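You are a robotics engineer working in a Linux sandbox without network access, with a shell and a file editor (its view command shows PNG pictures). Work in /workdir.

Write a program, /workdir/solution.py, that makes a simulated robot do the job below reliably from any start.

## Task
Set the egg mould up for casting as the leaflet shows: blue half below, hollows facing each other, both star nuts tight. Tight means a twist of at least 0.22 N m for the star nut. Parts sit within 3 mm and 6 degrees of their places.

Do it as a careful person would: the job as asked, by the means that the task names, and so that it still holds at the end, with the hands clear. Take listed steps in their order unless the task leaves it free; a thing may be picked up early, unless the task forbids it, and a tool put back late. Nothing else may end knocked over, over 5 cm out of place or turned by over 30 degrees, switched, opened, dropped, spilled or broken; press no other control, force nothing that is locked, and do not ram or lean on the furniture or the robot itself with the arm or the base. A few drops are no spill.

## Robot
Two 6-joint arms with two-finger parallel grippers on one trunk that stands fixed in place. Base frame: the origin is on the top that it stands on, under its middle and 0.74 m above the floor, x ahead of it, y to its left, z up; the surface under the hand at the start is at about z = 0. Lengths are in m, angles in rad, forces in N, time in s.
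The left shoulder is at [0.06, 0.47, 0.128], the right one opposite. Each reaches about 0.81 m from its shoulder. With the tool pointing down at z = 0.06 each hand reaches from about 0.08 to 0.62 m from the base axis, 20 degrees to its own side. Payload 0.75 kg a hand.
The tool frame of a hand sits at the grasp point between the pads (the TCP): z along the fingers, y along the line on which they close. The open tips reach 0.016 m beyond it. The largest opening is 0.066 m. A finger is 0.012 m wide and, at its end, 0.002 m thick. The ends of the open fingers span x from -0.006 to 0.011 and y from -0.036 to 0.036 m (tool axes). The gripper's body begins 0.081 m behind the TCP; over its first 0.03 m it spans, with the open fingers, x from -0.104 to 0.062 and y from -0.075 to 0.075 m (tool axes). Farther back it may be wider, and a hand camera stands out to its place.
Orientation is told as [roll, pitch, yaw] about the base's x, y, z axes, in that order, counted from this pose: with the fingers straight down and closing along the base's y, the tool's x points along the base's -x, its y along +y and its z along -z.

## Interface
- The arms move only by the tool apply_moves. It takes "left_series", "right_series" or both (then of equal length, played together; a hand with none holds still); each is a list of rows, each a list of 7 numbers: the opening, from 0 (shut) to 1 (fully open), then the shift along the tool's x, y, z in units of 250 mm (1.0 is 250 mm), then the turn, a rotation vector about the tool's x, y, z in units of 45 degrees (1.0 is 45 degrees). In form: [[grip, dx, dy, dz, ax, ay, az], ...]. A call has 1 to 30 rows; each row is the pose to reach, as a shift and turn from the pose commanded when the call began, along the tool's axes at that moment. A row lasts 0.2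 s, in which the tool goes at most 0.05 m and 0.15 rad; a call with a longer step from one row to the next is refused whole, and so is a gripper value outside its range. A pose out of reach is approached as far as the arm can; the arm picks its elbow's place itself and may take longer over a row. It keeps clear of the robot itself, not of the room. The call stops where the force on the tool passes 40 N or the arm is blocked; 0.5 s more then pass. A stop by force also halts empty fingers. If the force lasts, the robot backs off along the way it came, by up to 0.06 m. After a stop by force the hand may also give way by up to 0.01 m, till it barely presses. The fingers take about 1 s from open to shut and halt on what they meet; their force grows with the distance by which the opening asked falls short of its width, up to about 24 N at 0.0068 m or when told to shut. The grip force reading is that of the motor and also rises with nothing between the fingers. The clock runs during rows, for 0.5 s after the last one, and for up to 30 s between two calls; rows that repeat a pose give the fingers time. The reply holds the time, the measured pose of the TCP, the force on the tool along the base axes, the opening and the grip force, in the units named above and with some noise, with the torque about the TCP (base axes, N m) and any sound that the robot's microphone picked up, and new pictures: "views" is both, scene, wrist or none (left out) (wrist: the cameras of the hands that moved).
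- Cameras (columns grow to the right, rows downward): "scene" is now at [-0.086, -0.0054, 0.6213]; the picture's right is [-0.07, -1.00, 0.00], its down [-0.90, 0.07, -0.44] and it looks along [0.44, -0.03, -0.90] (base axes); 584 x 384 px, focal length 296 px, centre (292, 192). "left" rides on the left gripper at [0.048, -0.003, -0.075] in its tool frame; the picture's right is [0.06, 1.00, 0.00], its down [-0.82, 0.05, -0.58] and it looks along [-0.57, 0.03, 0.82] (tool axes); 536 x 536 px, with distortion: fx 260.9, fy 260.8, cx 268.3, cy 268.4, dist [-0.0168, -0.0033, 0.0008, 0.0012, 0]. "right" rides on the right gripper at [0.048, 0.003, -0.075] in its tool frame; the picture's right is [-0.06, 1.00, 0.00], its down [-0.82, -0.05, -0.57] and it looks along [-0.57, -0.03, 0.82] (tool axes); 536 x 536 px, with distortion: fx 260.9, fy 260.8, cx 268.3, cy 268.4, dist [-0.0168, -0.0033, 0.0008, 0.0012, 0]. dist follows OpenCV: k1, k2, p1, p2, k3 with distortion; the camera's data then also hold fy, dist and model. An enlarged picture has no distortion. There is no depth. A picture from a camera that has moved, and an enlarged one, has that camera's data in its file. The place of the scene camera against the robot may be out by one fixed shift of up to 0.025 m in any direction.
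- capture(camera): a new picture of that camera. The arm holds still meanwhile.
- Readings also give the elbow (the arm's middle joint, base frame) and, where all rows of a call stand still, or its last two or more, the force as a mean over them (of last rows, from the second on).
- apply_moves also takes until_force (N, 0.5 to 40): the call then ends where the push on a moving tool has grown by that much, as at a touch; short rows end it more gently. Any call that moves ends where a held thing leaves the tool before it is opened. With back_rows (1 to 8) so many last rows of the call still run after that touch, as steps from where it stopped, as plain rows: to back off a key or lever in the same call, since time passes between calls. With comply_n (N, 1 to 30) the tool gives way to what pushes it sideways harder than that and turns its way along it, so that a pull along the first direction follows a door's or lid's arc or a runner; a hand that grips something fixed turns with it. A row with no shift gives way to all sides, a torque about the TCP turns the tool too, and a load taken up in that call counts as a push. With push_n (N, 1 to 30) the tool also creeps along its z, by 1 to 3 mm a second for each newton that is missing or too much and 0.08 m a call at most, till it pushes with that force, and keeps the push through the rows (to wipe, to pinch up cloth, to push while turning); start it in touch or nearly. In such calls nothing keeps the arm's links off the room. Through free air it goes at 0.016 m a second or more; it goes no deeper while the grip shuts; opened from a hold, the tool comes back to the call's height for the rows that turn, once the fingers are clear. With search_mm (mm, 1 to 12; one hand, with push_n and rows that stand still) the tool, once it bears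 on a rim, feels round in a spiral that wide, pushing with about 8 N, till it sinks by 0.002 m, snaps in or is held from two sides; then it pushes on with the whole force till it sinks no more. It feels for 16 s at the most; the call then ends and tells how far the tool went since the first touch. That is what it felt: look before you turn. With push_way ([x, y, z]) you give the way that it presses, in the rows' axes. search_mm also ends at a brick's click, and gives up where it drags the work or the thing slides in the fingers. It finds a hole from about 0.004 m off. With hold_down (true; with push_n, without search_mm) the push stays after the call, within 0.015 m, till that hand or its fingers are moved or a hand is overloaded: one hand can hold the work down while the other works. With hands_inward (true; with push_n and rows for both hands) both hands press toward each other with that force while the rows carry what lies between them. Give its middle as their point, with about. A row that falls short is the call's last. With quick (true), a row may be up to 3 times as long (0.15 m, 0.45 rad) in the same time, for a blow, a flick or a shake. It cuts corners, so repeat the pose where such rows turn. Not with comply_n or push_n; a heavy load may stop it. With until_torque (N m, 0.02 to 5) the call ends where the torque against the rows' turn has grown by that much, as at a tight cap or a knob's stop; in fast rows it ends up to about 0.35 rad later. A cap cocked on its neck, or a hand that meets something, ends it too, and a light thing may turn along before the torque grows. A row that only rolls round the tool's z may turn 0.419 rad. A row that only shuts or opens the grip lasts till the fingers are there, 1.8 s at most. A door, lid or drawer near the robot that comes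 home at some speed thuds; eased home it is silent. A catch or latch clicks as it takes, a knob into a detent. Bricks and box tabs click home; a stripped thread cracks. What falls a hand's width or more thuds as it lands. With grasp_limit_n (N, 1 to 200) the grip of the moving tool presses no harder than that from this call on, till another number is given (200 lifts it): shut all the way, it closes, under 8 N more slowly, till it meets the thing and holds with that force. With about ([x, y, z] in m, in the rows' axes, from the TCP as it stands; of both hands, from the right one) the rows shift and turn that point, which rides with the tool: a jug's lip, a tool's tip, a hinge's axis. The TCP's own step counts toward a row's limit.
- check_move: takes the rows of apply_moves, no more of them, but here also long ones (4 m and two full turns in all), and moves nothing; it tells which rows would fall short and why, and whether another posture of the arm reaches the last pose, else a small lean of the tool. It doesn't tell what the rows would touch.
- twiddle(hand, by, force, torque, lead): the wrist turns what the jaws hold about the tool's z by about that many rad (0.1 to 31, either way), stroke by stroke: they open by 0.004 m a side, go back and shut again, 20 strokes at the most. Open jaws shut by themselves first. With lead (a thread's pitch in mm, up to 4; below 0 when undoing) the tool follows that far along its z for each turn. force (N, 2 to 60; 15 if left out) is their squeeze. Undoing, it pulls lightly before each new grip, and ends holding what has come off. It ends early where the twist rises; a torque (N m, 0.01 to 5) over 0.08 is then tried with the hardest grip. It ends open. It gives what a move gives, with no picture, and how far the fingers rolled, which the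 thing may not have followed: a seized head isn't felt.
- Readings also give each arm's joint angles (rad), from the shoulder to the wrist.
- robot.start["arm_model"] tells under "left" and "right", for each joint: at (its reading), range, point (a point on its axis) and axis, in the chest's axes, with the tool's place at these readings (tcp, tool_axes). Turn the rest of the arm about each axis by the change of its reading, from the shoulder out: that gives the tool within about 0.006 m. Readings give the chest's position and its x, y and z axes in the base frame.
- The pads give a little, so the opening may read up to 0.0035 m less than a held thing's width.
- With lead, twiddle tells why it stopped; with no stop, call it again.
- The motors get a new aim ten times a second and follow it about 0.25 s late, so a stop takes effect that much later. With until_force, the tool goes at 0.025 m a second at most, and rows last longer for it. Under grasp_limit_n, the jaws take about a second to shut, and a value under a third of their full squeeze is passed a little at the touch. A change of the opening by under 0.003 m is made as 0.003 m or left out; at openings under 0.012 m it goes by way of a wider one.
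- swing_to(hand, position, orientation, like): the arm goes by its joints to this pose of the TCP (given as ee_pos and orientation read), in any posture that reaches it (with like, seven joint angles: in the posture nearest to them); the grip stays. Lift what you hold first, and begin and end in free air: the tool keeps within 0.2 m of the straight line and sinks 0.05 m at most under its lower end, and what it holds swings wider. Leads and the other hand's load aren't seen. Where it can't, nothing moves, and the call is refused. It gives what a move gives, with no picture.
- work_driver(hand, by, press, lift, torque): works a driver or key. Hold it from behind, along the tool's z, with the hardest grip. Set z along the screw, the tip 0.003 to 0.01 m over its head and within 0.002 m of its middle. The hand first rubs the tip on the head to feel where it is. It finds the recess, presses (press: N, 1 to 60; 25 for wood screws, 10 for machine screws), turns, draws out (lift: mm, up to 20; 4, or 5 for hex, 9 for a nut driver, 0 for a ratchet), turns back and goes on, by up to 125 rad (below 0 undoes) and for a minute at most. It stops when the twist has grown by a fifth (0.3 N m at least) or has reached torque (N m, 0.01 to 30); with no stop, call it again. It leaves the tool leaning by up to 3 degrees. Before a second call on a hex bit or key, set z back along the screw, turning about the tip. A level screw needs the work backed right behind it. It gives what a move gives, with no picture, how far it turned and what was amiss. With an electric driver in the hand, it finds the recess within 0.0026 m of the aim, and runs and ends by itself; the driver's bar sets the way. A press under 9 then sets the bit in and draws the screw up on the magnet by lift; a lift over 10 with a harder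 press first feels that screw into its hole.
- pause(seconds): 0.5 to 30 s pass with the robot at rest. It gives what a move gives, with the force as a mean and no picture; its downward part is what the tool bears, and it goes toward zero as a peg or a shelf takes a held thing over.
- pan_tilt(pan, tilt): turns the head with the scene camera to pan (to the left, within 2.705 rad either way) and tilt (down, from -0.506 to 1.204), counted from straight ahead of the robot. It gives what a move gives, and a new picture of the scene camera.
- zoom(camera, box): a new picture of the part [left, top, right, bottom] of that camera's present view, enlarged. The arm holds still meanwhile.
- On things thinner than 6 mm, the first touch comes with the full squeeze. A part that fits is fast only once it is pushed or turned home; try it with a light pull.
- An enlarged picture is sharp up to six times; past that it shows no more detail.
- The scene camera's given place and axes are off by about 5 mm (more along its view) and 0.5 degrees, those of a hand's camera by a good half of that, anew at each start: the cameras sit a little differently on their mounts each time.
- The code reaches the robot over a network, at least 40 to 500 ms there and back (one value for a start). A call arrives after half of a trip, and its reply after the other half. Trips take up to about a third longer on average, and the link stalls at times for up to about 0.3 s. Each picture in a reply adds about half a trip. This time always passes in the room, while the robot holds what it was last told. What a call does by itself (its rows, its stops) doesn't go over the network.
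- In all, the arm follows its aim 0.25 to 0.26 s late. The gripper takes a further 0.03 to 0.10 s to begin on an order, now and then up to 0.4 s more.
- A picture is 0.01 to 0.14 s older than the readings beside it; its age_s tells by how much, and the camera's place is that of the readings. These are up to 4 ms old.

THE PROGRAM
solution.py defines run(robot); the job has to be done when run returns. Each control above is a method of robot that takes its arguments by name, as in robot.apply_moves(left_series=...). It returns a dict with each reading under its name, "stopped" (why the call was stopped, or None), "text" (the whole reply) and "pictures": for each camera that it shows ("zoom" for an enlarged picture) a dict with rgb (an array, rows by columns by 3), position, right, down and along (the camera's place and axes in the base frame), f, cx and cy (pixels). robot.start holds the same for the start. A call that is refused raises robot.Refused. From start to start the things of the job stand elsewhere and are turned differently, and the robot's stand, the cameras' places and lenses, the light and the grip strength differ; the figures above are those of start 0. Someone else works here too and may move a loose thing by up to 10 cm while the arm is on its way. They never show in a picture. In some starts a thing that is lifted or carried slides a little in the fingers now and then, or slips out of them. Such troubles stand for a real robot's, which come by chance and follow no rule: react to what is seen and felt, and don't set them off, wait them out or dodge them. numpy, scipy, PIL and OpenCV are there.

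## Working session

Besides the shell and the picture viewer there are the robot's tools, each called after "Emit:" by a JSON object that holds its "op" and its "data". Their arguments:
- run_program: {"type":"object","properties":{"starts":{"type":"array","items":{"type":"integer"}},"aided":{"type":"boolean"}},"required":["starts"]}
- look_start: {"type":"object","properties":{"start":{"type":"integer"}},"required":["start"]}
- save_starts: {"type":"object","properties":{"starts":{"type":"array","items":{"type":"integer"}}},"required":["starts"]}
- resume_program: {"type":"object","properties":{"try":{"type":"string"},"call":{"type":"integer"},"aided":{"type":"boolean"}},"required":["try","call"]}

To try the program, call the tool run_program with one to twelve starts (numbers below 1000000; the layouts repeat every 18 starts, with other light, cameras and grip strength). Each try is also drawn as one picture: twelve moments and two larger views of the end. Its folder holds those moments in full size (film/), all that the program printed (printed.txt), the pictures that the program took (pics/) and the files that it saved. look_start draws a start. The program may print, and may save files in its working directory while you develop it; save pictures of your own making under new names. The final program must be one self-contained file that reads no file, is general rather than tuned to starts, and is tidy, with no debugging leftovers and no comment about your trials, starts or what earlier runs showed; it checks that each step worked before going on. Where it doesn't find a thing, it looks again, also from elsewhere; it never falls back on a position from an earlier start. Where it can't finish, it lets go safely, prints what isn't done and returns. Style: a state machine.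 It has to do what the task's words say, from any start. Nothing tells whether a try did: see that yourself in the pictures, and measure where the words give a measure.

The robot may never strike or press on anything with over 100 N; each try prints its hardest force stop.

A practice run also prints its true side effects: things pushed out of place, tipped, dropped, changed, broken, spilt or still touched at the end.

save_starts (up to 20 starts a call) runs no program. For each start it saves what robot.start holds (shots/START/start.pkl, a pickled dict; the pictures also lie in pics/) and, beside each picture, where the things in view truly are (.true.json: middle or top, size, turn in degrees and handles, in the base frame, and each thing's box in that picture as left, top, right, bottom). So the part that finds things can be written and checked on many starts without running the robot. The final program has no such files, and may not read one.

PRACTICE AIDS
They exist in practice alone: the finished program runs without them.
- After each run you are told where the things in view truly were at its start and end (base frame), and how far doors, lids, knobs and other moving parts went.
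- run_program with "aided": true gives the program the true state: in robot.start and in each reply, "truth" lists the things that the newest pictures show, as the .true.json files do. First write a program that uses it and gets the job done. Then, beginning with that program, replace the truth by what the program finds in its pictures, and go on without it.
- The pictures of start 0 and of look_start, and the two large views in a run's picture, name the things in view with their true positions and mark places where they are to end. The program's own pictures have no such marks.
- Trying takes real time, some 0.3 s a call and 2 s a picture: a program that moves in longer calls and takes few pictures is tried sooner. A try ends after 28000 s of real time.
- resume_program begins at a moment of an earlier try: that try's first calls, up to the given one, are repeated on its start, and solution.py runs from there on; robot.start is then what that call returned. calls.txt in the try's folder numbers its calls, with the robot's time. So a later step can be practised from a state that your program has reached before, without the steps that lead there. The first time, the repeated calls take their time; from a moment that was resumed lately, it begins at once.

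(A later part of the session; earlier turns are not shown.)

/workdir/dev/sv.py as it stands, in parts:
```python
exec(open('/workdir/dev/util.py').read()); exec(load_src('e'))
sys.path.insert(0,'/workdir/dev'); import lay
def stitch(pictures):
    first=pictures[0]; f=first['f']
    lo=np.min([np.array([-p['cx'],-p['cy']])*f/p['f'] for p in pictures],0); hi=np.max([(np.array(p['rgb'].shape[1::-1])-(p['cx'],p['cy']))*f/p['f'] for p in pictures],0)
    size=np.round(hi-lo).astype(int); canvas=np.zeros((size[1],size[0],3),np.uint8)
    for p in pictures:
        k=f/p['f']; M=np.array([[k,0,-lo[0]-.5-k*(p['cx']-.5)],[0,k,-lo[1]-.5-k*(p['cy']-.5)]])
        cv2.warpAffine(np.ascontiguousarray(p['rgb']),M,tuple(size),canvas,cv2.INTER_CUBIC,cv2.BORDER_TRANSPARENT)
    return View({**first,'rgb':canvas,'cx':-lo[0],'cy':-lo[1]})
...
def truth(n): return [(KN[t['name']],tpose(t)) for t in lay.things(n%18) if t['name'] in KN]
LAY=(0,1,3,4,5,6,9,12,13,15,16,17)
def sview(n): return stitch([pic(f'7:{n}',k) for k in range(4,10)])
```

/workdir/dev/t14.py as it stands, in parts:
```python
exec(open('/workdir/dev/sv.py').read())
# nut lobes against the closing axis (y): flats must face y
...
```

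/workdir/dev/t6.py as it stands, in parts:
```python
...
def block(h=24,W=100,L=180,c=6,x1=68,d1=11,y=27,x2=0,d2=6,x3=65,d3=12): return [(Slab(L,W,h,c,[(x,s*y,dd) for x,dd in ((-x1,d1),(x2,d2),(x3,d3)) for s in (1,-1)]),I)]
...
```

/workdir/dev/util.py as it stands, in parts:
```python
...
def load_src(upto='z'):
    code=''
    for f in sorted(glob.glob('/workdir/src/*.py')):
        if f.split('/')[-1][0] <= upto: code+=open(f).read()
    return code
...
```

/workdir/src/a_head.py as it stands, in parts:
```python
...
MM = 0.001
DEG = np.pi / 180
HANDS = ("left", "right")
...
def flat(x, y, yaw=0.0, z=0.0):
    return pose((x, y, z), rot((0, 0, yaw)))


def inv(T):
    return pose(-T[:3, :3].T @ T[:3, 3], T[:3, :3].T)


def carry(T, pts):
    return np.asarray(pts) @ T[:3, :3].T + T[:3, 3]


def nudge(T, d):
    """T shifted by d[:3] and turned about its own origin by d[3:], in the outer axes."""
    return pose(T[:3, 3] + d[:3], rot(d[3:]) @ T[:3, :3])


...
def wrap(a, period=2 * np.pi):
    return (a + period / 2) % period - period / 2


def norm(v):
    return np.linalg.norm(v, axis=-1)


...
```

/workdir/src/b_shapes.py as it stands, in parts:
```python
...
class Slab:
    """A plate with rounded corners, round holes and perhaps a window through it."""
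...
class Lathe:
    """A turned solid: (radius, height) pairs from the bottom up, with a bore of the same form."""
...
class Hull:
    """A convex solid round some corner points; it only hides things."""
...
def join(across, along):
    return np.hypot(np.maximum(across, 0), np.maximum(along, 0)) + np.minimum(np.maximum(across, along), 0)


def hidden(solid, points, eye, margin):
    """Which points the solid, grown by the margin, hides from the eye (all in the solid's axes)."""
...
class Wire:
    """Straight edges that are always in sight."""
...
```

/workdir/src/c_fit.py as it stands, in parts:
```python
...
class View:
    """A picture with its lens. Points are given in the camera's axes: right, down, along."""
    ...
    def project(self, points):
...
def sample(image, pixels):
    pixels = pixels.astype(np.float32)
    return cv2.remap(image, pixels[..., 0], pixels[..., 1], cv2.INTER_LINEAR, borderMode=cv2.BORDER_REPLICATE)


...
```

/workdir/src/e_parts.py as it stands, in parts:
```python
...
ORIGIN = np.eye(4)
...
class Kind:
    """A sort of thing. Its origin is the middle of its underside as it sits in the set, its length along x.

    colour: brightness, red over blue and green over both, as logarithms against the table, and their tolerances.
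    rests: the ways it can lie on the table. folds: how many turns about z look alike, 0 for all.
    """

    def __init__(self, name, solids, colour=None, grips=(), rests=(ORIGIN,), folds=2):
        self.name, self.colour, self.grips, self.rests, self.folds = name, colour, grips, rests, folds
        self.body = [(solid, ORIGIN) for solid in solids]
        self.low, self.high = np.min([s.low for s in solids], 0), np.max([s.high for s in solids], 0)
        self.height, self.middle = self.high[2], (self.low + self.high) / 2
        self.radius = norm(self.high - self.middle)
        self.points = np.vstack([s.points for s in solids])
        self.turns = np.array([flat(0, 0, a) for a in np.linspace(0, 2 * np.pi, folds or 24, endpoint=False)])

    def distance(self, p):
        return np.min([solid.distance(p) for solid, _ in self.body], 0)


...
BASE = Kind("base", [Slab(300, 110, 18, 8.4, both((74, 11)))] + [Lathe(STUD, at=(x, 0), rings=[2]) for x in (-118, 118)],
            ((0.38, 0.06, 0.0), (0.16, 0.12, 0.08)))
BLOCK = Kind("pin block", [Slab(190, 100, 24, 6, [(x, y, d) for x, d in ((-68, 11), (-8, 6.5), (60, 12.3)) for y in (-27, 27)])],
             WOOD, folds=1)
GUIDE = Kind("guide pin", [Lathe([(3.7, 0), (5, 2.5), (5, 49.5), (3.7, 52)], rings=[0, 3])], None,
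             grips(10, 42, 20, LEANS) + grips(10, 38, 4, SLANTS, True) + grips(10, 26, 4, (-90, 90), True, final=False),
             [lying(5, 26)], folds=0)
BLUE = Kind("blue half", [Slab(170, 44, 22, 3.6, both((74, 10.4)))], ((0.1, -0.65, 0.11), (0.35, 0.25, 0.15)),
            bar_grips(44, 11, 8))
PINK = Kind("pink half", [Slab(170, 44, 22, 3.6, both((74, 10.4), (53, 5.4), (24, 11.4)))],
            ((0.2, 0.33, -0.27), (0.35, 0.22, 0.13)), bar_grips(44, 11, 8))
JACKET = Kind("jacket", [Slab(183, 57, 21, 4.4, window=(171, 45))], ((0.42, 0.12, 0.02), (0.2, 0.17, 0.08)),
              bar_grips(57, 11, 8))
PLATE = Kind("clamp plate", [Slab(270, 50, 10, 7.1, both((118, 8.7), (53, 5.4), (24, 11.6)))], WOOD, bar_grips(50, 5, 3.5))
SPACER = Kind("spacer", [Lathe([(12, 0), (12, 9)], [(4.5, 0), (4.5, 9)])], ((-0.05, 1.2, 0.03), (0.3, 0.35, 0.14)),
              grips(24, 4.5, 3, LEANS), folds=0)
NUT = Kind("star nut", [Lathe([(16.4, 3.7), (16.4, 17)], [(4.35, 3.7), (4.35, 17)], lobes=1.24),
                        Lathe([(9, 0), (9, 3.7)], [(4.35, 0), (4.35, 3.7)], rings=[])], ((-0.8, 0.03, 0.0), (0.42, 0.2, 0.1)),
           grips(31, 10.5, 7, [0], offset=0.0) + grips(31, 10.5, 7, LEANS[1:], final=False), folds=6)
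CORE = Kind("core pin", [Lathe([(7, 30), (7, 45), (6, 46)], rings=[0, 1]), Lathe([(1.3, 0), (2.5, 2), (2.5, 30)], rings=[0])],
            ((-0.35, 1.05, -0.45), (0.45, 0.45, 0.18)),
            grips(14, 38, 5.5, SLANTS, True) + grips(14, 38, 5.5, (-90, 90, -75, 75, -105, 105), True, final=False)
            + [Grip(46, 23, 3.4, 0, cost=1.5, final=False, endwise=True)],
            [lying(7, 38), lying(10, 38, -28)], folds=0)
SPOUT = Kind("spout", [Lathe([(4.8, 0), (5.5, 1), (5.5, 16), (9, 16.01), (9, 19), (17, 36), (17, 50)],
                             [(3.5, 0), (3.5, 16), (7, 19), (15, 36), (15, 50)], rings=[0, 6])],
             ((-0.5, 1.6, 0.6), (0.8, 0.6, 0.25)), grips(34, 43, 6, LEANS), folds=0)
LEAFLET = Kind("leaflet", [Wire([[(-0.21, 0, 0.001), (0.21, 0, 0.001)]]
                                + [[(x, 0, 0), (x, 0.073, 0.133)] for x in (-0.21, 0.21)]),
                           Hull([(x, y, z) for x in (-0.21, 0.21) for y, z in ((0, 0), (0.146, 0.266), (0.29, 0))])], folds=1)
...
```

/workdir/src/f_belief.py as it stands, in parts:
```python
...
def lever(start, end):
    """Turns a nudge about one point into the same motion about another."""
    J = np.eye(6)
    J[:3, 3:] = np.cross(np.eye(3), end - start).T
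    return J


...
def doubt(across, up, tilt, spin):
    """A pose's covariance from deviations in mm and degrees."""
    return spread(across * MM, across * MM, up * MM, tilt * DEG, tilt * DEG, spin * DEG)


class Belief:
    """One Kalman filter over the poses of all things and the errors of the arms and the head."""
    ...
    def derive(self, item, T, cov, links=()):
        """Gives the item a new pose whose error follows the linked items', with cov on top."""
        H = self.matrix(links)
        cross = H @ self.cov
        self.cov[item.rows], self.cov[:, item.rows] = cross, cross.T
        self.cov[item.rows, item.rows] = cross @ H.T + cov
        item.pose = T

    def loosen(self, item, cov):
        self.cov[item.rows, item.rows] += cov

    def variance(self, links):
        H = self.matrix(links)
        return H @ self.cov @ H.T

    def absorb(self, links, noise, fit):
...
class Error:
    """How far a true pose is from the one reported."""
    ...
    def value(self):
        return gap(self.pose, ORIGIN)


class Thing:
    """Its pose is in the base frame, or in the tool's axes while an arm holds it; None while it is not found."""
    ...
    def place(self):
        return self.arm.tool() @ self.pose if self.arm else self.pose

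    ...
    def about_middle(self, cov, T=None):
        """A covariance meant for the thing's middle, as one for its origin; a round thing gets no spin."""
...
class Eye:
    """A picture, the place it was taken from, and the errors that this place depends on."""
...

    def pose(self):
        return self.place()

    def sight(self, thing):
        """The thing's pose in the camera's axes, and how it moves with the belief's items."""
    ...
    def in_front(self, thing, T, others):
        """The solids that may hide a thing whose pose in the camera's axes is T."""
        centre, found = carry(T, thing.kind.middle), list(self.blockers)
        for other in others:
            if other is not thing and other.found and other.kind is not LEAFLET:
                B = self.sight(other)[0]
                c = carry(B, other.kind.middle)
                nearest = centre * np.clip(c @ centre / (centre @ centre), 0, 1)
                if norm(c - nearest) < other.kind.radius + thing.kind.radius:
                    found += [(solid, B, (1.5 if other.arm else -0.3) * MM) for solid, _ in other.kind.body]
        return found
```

```bash
cd /workdir; python3 - <<'E'
p='/workdir/src/e_parts.py'; s=open(p).read()
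i=s.index('LEAFLET = Kind(')
s=s[:i]+'''LEAFLET = Kind("leaflet", [Wire([[(-0.21, -0.008, 0.001), (0.21, -0.008, 0.001)]]
                                + [[(x, -0.008, 0), (x, 0.02, 0.05)] for x in (-0.21, 0.21)])],
               ((0.5, 0.08, 0.0), (0.22, 0.18, 0.08)), folds=1, face=Slab(420, 16, 1, 1))
LEAFLET_STAND = Hull([(x, y, z) for x in (-0.21, 0.21) for y, z in ((-0.008, 0), (0.138, 0.266), (0.28, 0))])
'''
s=s.replace('''    rests: the ways it can lie on the table. folds: how many turns about z look alike, 0 for all.
''','''    rests: the ways it can lie on the table. folds: how many turns about z look alike, 0 for all.
    face: the solid that shows the colour.
''')
s=s.replace("rests=(ORIGIN,), folds=2):","rests=(ORIGIN,), folds=2, face=None):")
s=s.replace("        self.body = [(solid, ORIGIN) for solid in solids]\n","        self.body, self.face = [(solid, ORIGIN) for solid in solids], face or solids[0]\n")
open(p,'w').write(s)
p='/workdir/src/f_belief.py'; s=open(p).read()
s=s.replace("""    def pose(self):
        return self.place()

""","")
s=s.replace("other.found and other.kind is not LEAFLET:","other.found:")
open(p,'w').write(s)
E
cat > src/h_bench.py <<'E'

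# ---------------------------------------------------------------- the bench and the things on it

MAST = Lathe([(52, 0), (52, 8), (44, 9), (44, 25), (27, 26), (27, 450)], rings=[])
SHOULDER = Lathe([(107, 0), (107, 10), (84, 11), (84, 150), (60, 200)], rings=[])
CELL = 2 * MM
GRID = np.dstack(np.meshgrid(np.arange(-0.06, 0.8, CELL), np.arange(-0.66, 0.6, CELL), indexing="ij"))


def stitch(pictures):
    """One view from enlarged pictures that were taken from one place."""
    f = pictures[0]["f"]
    low = np.min([np.array([-p["cx"], -p["cy"]]) * f / p["f"] for p in pictures], 0)
    high = np.max([(p["rgb"].shape[1::-1] - np.array([p["cx"], p["cy"]])) * f / p["f"] for p in pictures], 0)
    size = np.round(high - low).astype(int)
    canvas = np.zeros((size[1], size[0], 3), np.uint8)
    for p in pictures:
        k = f / p["f"]
        M = np.array([[k, 0, -low[0] - 0.5 - k * (p["cx"] - 0.5)], [0, k, -low[1] - 0.5 - k * (p["cy"] - 0.5)]])
        cv2.warpAffine(np.ascontiguousarray(p["rgb"][..., :3]), M, tuple(size), canvas, cv2.INTER_CUBIC, cv2.BORDER_TRANSPARENT)
    return View({**pictures[0], "rgb": canvas, "cx": -low[0], "cy": -low[1]})


class Plan:
    """The head's picture as seen from straight above, with colours counted against the table's."""

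    def __init__(self, eye):
        self.eye = eye
        light = np.log(eye.view.smooth + 6)
        middle = (np.abs(GRID - (0.3, 0)) < (0.22, 0.35)).all(-1)
        light -= np.median(self.flatten(light, 0)[middle], 0)
        r, g, b = light.transpose(2, 0, 1)
        self.tones = np.dstack([(r + g + b) / 3, r - b, g - (r + b) / 2])

    def flatten(self, image, level):
        points = np.dstack([GRID, np.full(GRID.shape[:2], level)])
        return sample(image, self.eye.view.project(carry(inv(self.eye.place()), points)))

    def likeness(self, colour, level):
        off = np.square((self.flatten(self.tones, level) - colour[0]) / colour[1]).sum(-1)
        return (1 / (1 + off ** 3)).astype(np.float32)

    def spots(self, kind, rest, count):
        """Where the kind's colour fills its outline best: (score, x, y, heading)."""
        face = carry(rest, [kind.face.low, kind.face.high])
        standing = rest[2, 2] > 0.9
        level = face[1, 2] - 0.5 * MM if standing else face[:, 2].mean()
        like = self.likeness(kind.colour, level)
        apart = int((0.5 * level + 4 * MM) / CELL)
        half = int(norm(kind.face.high - kind.face.low) / 2 / CELL) + apart + 5
        patch = np.dstack(np.meshgrid(*[np.arange(-half, half + 1) * CELL] * 2, [level], indexing="ij")).reshape(-1, 3)
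        headings = np.arange(0, np.pi, 10 * CELL / (half * CELL) / 4) if isinstance(kind.face, Slab) else [0.0]
        best, turn = np.zeros_like(like), np.zeros_like(like)
        for a in headings:
            inside = kind.face.distance(carry(inv(flat(0, 0, a) @ rest), patch)).reshape(2 * half + 1, -1) < 0
            away = cv2.distanceTransform(np.uint8(~inside), cv2.DIST_L2, 3)
            ring = (away > apart) & (away <= apart + 4)
            score = cv2.filter2D(like, -1, np.float32(inside / inside.sum() - ring / ring.sum()), borderType=cv2.BORDER_CONSTANT)
            best, turn = np.maximum(best, score), np.where(score > best, a, turn)
        for _ in range(count):
            i, j = np.unravel_index(best.argmax(), best.shape)
            if best[i, j] > 0.2:
                yield best[i, j], *GRID[i, j], turn[i, j]
            best[norm(GRID - GRID[i, j]) < 20 * MM] = 0


class Bench:
    """Finds the things, keeps their poses up to date, and tells how near a hand comes to them."""

    STOCK = (LEAFLET, BLUE, PINK, BASE, BLOCK, PLATE, JACKET, JACKET, GUIDE, GUIDE,
             SPOUT, SPOUT, SPACER, SPACER, NUT, NUT, CORE, CORE)

    def __init__(self, robot):
        self.robot, self.belief = robot, Belief()
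        self.arms = [Arm(robot, hand, self.belief) for hand in HANDS]
        self.head = Error(self.belief, doubt(13, 13, 0.7, 0.7))
        self.things = [Thing(self.belief, kind) for kind in self.STOCK]
        self.base, self.block, self.leaflet = (self.all(kind)[0] for kind in (BASE, BLOCK, LEAFLET))
        self.wall, self.bare = GRID[-1, 0, 0], np.zeros(GRID.shape[:2], bool)

    def all(self, kind):
        return [thing for thing in self.things if thing.kind is kind]

    # -- single things in a picture

    def fit(self, eye, thing, slack=None):
        """Fits the thing in the picture, allowing for what is not known and for the slack in its pose."""
        guess, links = eye.sight(thing)
        prior = 1.5 * self.belief.variance(links) + thing.about_middle(doubt(0.5, 0.5, 0.2, 0.2), guess)
        if slack is not None:
            prior += links[0][1] @ thing.about_middle(slack) @ links[0][1].T
        return Fit([eye.view], thing.kind.body, guess, prior, eye.in_front(thing, guess, self.things))

    def accept(self, eye, thing, fit, slack=None):
        if slack is not None:
            self.belief.loosen(thing, thing.about_middle(slack))
        noise = thing.about_middle(doubt(0.08, 0.15, 0.05, 0.03), fit.guess)
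        self.belief.absorb(eye.sight(thing)[1], noise, fit)

    def observe(self, eye, thing, slack=None, least=0.45):
        """Updates the thing's pose from the picture; false if it does not show there."""
        fit = self.fit(eye, thing, slack)
        seen = fit.support > least and fit.count >= 20 and fit.surprise < 5
        if seen:
            self.accept(eye, thing, fit, slack)
        return seen

    # -- the whole table from the head

    def head_eye(self, pan=0.0, tilt=0.95):
        whole = View(self.robot.pan_tilt(pan=pan, tilt=tilt)["pictures"]["scene"])
        self.belief.loosen(self.head, doubt(0.3, 0.3, 0.1, 0.1))
        corners = whole.project(carry(inv(whole.given), np.pad(GRID[::20, ::20].reshape(-1, 2), ((0, 0), (0, 1)))))
        low, high = corners.min(0).clip(0), np.minimum(corners.max(0), whole.size)
        size = whole.size * 3 // 8
        starts = [np.linspace(a, b - n, int(np.ceil((b - a) / n))).astype(int) for a, b, n in zip(low, high, size)]
        view = stitch([self.robot.zoom(camera="scene", box=[int(v) for v in (x, y, *size + (x, y))])["pictures"]["zoom"]
                       for x in starts[0] for y in starts[1]])
        return self.as_eye(view)

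    def as_eye(self, view):
        return Eye(view, lambda: nudge(view.given, self.head.value()), [self.head], view.given[:3, 3])

    def suppose(self, eye, thing, T, cov):
        """Puts the thing where the picture suggests; an error in the camera's place slides it along the table."""
        ray = T[:3, 3] - eye.place()[:3, 3]
        slide = np.diag([1.0, 1, 1, 0, 0, 1])
        slide[:3, 2] -= ray / ray[2]
        J = slide @ lever(eye.pivot, T[:3, 3])
        self.belief.derive(thing, T, thing.about_middle(cov, T), [(error, J) for error in eye.errors])

    def guesses(self, plan, kind):
        """Poses that a thing of this kind may have, each with its covariance and its score for colour."""
        if kind is GUIDE:
            for y in (-27, 27) if self.block.found else ():
                yield self.block.pose @ pose(np.array([-68, y, 4]) * MM), doubt(0.7, 0.5, 1.2, 0), 1.0
            return
        for rest in kind.rests:
            standing, level = rest[2, 2] > 0.9, abs(rest[2, 2]) < 0.05
            for score, x, y, heading in plan.spots(kind, rest, 3 + 2 * self.STOCK.count(kind)):
                if any(hidden(solid, carry(inv(T), [(x, y, 0.01)]), carry(inv(T), plan.eye.place()[:3, 3]), 0)[0]
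                       for solid, T in self.fixtures()):
                    continue
                turns = np.arange(0, 360, 20) if not standing else {0: [0], 1: [0, 180], 2: [0], 6: [0, 15, 30, 45]}[kind.folds]
                cov = doubt(10 if kind is LEAFLET else 3, 0.2, 0.15 if standing else 1 if level else 6,
                            8 if len(turns) > 2 else 1.5)
                for turn in turns:
                    yield flat(x, y, heading + turn * DEG) @ rest, cov, min(1.0, 2 * score)

    def locate(self, eye, thing, guesses):
        """Takes the guess that fits the picture best and that no other thing of the kind has taken."""
        taken = [other.middle() for other in self.all(thing.kind) if other.found]
        best = (0.0, None, None)
        for T, cov, colour in guesses:
            if colour > best[0] and all(norm(carry(T, thing.kind.middle) - c) > 15 * MM for c in taken):
                self.suppose(eye, thing, T, cov)
                fit = self.fit(eye, thing)
                best = max(best, (colour * fit.support * fit.count / (fit.count + 10), T, cov), key=lambda b: b[0])
        if best[0] > 0.35:
            self.suppose(eye, thing, *best[1:])
            thing.found = self.observe(eye, thing)
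        return best[0]

    def survey(self, eye):
        """Confirms each loose thing where it was, and seeks those that are not there."""
        plan = Plan(eye)
        loose = [thing for thing in self.things if not thing.arm and not thing.seat]
        for thing in loose:
            thing.found = thing.found and self.observe(eye, thing, doubt(1.5, 0.1, 0.1, 1), 0.55)
        for kind in dict.fromkeys(thing.kind for thing in loose if not thing.found):
            guesses = list(self.guesses(plan, kind))
            for thing in loose:
                if thing.kind is kind and not thing.found:
                    self.locate(eye, thing, guesses)
        table = plan.likeness(((-0.03, 0, 0), (0.3, 0.15, 0.08)), 0) > 0.5
        self.bare = cv2.medianBlur(np.uint8(table), 7) > 0
        self.wall = GRID[np.flatnonzero(self.bare[:, np.abs(GRID[0, :, 1]) < 0.45].mean(1) > 0.15)[-1], 0, 0]

    # -- obstacles

    def fixtures(self):
        found = [(MAST, ORIGIN)] + [(SHOULDER, flat(*arm.chain.shoulder[:2])) for arm in self.arms]
        return found + [(LEAFLET_STAND, self.leaflet.pose)] * self.leaflet.found

    def clearance(self, points, girth, ignore=(), table=True):
        """The least distance, up to 3 cm, from balls round the points to anything on the bench."""
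        least = min(0.03, (self.wall - 0.01 - points[:, 0] - girth).min())
        if table:
            least = min(least, (points[:, 2] - girth).min() + 4 * MM)
        things = [(t.kind, t.pose) for t in self.things if t.found and not t.arm and t not in ignore]
        for solid, T in self.fixtures() + things:
            p = carry(inv(T), points)
            near = (np.maximum(solid.low - p, p - solid.high).max(1) - girth) < least
            if near.any():
                least = min(least, (solid.distance(p[near]) - girth[near]).min())
        return least
E
cat > dev/fake.py <<'E'
exec(open('/workdir/dev/sv.py').read().replace("load_src('e')","load_src(UPTO)").replace("def stitch","def stitch_old"))
class FakeRobot:
    class Refused(Exception): pass
    def __init__(s,n): s.start=pickle.load(open(f'/workdir/shots/{n%18}/start.pkl','rb'))
def report(b,n):
    tr=truth(n); s=''
    pairs=[]
    for t in b.things:
        c=[(norm(carry(T,k.middle)-t.middle()),T) for k,T in tr if k is t.kind]
        if not t.found: s+=f' MISSING {t.kind.name};'
        elif c: pairs.append((t,min(c,key=lambda x:x[0])[1]))
    A=np.array([t.middle()[:2] for t,T in pairs]); B=np.array([carry(T,t.kind.middle)[:2] for t,T in pairs])
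    M,_=cv2.estimateAffinePartial2D(A*1e3,B*1e3); e=norm(A*1e3@M[:,:2].T+M[:,2]-B*1e3)
    for (t,T),x in zip(pairs,e):
        ang=np.degrees(np.arccos(np.clip(t.pose[:3,2]@T[:3,2],-1,1)))
        yaw=np.degrees(wrap(heading(t.pose)-heading(T),2*np.pi/t.kind.folds)) if t.kind.folds and t.kind is not NUT else 0
        if (x>2.5 or ang>5 or abs(yaw)>2) and len([1 for k,_ in tr if k is t.kind])==b.STOCK.count(t.kind): s+=f' {t.kind.name} off {x:.1f}mm {ang:.0f} {yaw:.0f};'
    return f'scale {np.hypot(*M[0,:2]):.4f} rms {np.sqrt(np.median(e**2)):.1f}'+s
E
cat > dev/t15.py <<'E'
UPTO='h'; exec(open('/workdir/dev/fake.py').read())
np.set_printoptions(precision=3)
old=Bench.locate
def loc(s,eye,t,g):
    r=old(s,eye,t,g); sc.append(f'{t.kind.name[:3]}{r*100:.0f}'); return r
Bench.locate=loc
for n in [int(a) for a in sys.argv[1:]] or LAY:
    b=Bench(FakeRobot(n)); t0=time.time(); sc=[]
    b.survey(b.as_eye(sview(n)))
    print(n,f'{time.time()-t0:.1f}s',report(b,n),'wall',round(b.wall,3),'leaf',b.leaflet.pose[:2,3],round(np.degrees(heading(b.leaflet.pose))),' '.join(sc))
    pickle.dump([(t.pose,t.found) for t in b.things]+[b.wall,b.bare],open(f'/workdir/tmp/lay{n}.pkl','wb'))
E
python3 dev/t15.py
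```

```text
Traceback (most recent call last):
  File "/workdir/dev/t15.py", line 9, in <module>
    b.survey(b.as_eye(sview(n)))
    ~~~~~~~~^^^^^^^^^^^^^^^^^^^^
  File "<string>", line 1033, in survey
  File "<string>", line 1004, in guesses
  File "<string>", line 1045, in fixtures
TypeError: can't multiply sequence by non-int of type 'numpy.bool'
```

```bash
cd /workdir && ls && ls src dev runs && wc -l src/*.py && cat src/a_head.py src/b_shapes.py
```

```text
dev
pics
runs
shots
solution.py
src
start0
tmp
dev:
base0.py
e1.py
e2.py
e3.py
e4.py
e5.py
e6.py
e7.py
fake.py
lay.py
mont.py
sv.py
t1.py
t10.py
t11.py
t12.py
t13.py
t14.py
t15.py
t2.py
t3.py
t4.py
t5.py
t6.py
t7.py
t8.py
t9.py
util.py

runs:
002_start0
003_start2
004_start2
005_start2
006_start2
006_start6
007_start0
007_start1
007_start12
007_start13
007_start15
007_start16
007_start17
007_start3
007_start4
007_start5
007_start6
007_start9
008_start6
009_start12

src:
a_head.py
b_shapes.py
c_fit.py
d_kin.py
e_parts.py
f_belief.py
g_arm.py
h_bench.py
   75 src/a_head.py
  165 src/b_shapes.py
  197 src/c_fit.py
   55 src/d_kin.py
   94 src/e_parts.py
  122 src/f_belief.py
  154 src/g_arm.py
  196 src/h_bench.py
 1058 total
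import cv2
import numpy as np
from scipy.spatial import ConvexHull
from scipy.spatial.transform import Rotation

MM = 0.001
DEG = np.pi / 180
HANDS = ("left", "right")
DOWN = np.diag([-1.0, 1.0, -1.0])       # tool axes with the fingers straight down
UP = np.array([0.0, 0.0, 1.0])


# ---------------------------------------------------------------- poses (4 x 4)

def rot(vec):
    return cv2.Rodrigues(np.asarray(vec, float))[0]


def rotvec(R):
    return Rotation.from_matrix(R).as_rotvec()


def pose(p=(0, 0, 0), R=None):
    T = np.eye(4)
    T[:3, 3] = p
    if R is not None:
        T[:3, :3] = R
    return T


def flat(x, y, yaw=0.0, z=0.0):
    return pose((x, y, z), rot((0, 0, yaw)))


def inv(T):
    return pose(-T[:3, :3].T @ T[:3, 3], T[:3, :3].T)


def carry(T, pts):
    return np.asarray(pts) @ T[:3, :3].T + T[:3, 3]


def nudge(T, d):
    """T shifted by d[:3] and turned about its own origin by d[3:], in the outer axes."""
    return pose(T[:3, 3] + d[:3], rot(d[3:]) @ T[:3, :3])


def gap(A, B):
    """The nudge that takes B to A."""
    return np.r_[A[:3, 3] - B[:3, 3], rotvec(A[:3, :3] @ B[:3, :3].T)]


def shifted(T, d):
    return pose(T[:3, 3] + d, T[:3, :3])


def heading(T):
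    return np.arctan2(T[1, 0], T[0, 0])


def wrap(a, period=2 * np.pi):
    return (a + period / 2) % period - period / 2


def norm(v):
    return np.linalg.norm(v, axis=-1)


def unit(v):
    return v / np.maximum(norm(v), 1e-12)[..., None]


def spread(*sigmas):
    return np.diag(np.square(sigmas))


# ---------------------------------------------------------------- solids

class Slab:
    """A plate with rounded corners, round holes and perhaps a window through it."""

    def __init__(self, length, width, height, corner, holes=(), window=None, marks=()):
        self.half = np.array([length, width]) * MM / 2
        self.height, self.corner = height * MM, corner * MM
        self.holes = np.array(holes, float).reshape(-1, 3) * MM
        self.window = None if window is None else np.array(window) * MM / 2
        self.low, self.high = np.r_[-self.half, 0], np.r_[self.half, self.height]
        rims = [self.outline(self.half, self.corner)]
        if self.window is not None:
            p, n = self.outline(self.window, 0.5 * MM)
            rims.append((p, -n))
        rings = [(p, n, z) for p, n in rims for z in (0, self.height)]
        for x, y, diameter in self.holes:
            n = circle(16)
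            rings.append((np.array([x, y]) + n * diameter / 2, -n, self.height))
        self.points = np.vstack([np.c_[p, np.full(len(p), z)] for p, n, z in rings])
        self.tangents = np.vstack([np.c_[-n[:, 1], n[:, 0], np.zeros(len(n))] for p, n, z in rings])

    @staticmethod
    def outline(half, corner, step=5 * MM):
        points, normals = [], []
        for k in range(4):
            turn = rot((0, 0, k * np.pi / 2))[:2, :2]
            a, b = (half if k % 2 == 0 else half[::-1]) - corner
            count = max(3, int(2 * b / step))
            along = ((np.arange(count) + 0.5) / count * 2 - 1) * b
            arc = circle(4 * max(1, int(corner / (2 * MM))), 0.5)[:int(corner / (2 * MM))]
            points.append(np.vstack([np.c_[np.full(count, a + corner), along], [a, b] + corner * arc]) @ turn.T)
            normals.append(np.vstack([np.tile([1.0, 0], (count, 1)), arc]) @ turn.T)
        return np.vstack(points), np.vstack(normals)

    def distance(self, p):
        q = np.abs(p[..., :2]) - self.half + self.corner
        d = norm(np.maximum(q, 0)) + np.minimum(q.max(-1), 0) - self.corner
        if self.window is not None:
            d = np.maximum(d, (self.window - np.abs(p[..., :2])).min(-1))
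        for x, y, diameter in self.holes:
            d = np.maximum(d, diameter / 2 - np.hypot(p[..., 0] - x, p[..., 1] - y))
        return join(d, np.abs(p[..., 2] - self.height / 2) - self.height / 2)

    def edges(self, eye):
        points, tangents = [self.points], [self.tangents]
        for sx in (-1, 1):
            for sy in (-1, 1):
                centre = (self.half - self.corner) * (sx, sy)
                for n in grazing(eye[:2] - centre, self.corner):
                    if n[0] * sx > 0 and n[1] * sy > 0:
                        z = np.linspace(0.2, 0.8, 4) * self.height
                        points.append(np.c_[np.tile(centre + n * self.corner, (4, 1)), z])
                        tangents.append(np.tile(UP, (4, 1)))
        return np.vstack(points), np.vstack(tangents)


class Lathe:
    """A turned solid: (radius, height) pairs from the bottom up, with a bore of the same form."""

    def __init__(self, profile, bore=(), at=(0, 0), rings=None, lobes=0.0):
        self.profile = np.array(profile, float) * MM
        self.bore = np.array(bore, float).reshape(-1, 2) * MM
        self.at = np.array([*at, 0.0]) * MM
        self.lobes = lobes * MM
        reach = self.profile[:, 0].max() + self.lobes
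        self.low = self.at + (-reach, -reach, self.profile[0, 1])
        self.high = self.at + (reach, reach, self.profile[-1, 1])
        points, tangents = [], []
        chosen = self.profile if rings is None else self.profile[list(rings)]
        for r, z, wave in [(r, z, self.lobes) for r, z in chosen] + [(r, z, 0) for r, z in self.bore[-1:]]:
            n = circle(int(np.clip(r / MM * 3.5, 16, 48)))
            angle = np.arctan2(n[:, 1], n[:, 0])[:, None]
            radius = r + wave * np.cos(6 * angle)
            points.append(np.c_[n * radius, np.full(len(n), z)])
            t = n[:, ::-1] * (-1, 1) * radius - 6 * wave * np.sin(6 * angle) * n
            tangents.append(np.c_[unit(t), np.zeros(len(n))])
        self.points = np.vstack(points or [np.zeros((0, 3))]) + self.at
        self.tangents = np.vstack(tangents or [np.zeros((0, 3))])

    def distance(self, p):
        p = p - self.at
        r, z = np.hypot(p[..., 0], p[..., 1]), p[..., 2]
        d = r - np.interp(z, self.profile[:, 1], self.profile[:, 0])
        if self.lobes:
            d -= self.lobes * np.cos(6 * np.arctan2(p[..., 1], p[..., 0]))
        if len(self.bore):
            d = np.maximum(d, np.interp(z, self.bore[:, 1], self.bore[:, 0]) - r)
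        return join(d, np.maximum(self.low[2] - z, z - self.high[2]))

    def edges(self, eye):
        points, tangents = [self.points], [self.tangents]
        eye = eye - self.at
        for (r0, z0), (r1, z1) in zip(self.profile[:-1], self.profile[1:]):
            if z1 - z0 > 2.5 * MM and not self.lobes:
                count = int(np.clip((z1 - z0) / (1.2 * MM), 4, 16))
                s = (np.arange(count)[:, None] + 0.5) / count
                for n in grazing(eye[:2], r0 + (r1 - r0) * (eye[2] - z0) / (z1 - z0)):
                    a, b = np.r_[n * r0, z0], np.r_[n * r1, z1]
                    points.append(a + (b - a) * s + self.at)
                    tangents.append(np.tile(unit(b - a), (count, 1)))
        return np.vstack(points), np.vstack(tangents)


class Hull:
    """A convex solid round some corner points; it only hides things."""

    def __init__(self, corners):
        self.corners = np.array(corners, float)
        self.planes = np.unique(ConvexHull(self.corners).equations.round(7), axis=0)
        self.low, self.high = self.corners.min(0), self.corners.max(0)
        self.points = self.corners

    def distance(self, p):
        return (p @ self.planes[:, :3].T + self.planes[:, 3]).max(-1)


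def circle(count, phase=0.0):
    a = (np.arange(count) + phase) * 2 * np.pi / count
    return np.c_[np.cos(a), np.sin(a)]


def grazing(eye, radius):
    """Normals of a circle round the origin where sight lines from the eye graze it."""
    if norm(eye) <= abs(radius):
        return []
    a, b = np.arctan2(eye[1], eye[0]), np.arccos(radius / norm(eye))
    return [np.array([np.cos(c), np.sin(c)]) for c in (a - b, a + b)]


def join(across, along):
    return np.hypot(np.maximum(across, 0), np.maximum(along, 0)) + np.minimum(np.maximum(across, along), 0)


def hidden(solid, points, eye, margin):
    """Which points the solid, grown by the margin, hides from the eye (all in the solid's axes)."""
    ray = eye - points
    ray = np.where(np.abs(ray) < 1e-9, 1e-9, ray)
    grow = max(margin, 0)
    a, b = (solid.low - grow - points) / ray, (solid.high + grow - points) / ray
    enter, leave = np.minimum(a, b).max(1).clip(0, 1), np.maximum(a, b).min(1).clip(0, 1)
    hit = np.flatnonzero(leave > enter)
    result = np.zeros(len(points), bool)
    if len(hit):
        s = enter[hit, None] + (leave - enter)[hit, None] * np.linspace(0.01, 0.99, 28)
        result[hit] = solid.distance(points[hit, None] + ray[hit, None] * s[..., None]).min(1) < margin
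    return result


class Wire:
    """Straight edges that are always in sight."""

    def __init__(self, segments, count=24):
        a, b = np.array(segments).transpose(1, 0, 2)
        s = np.linspace(0.1, 0.9, count)[:, None, None]
        self.points, self.tangents = (a + (b - a) * s).reshape(-1, 3), np.tile(unit(b - a), (count, 1))
        self.low = self.high = np.zeros(3)

    def distance(self, p):
        return np.ones(p.shape[:-1])

    def edges(self, eye):
        return self.points, self.tangents
```

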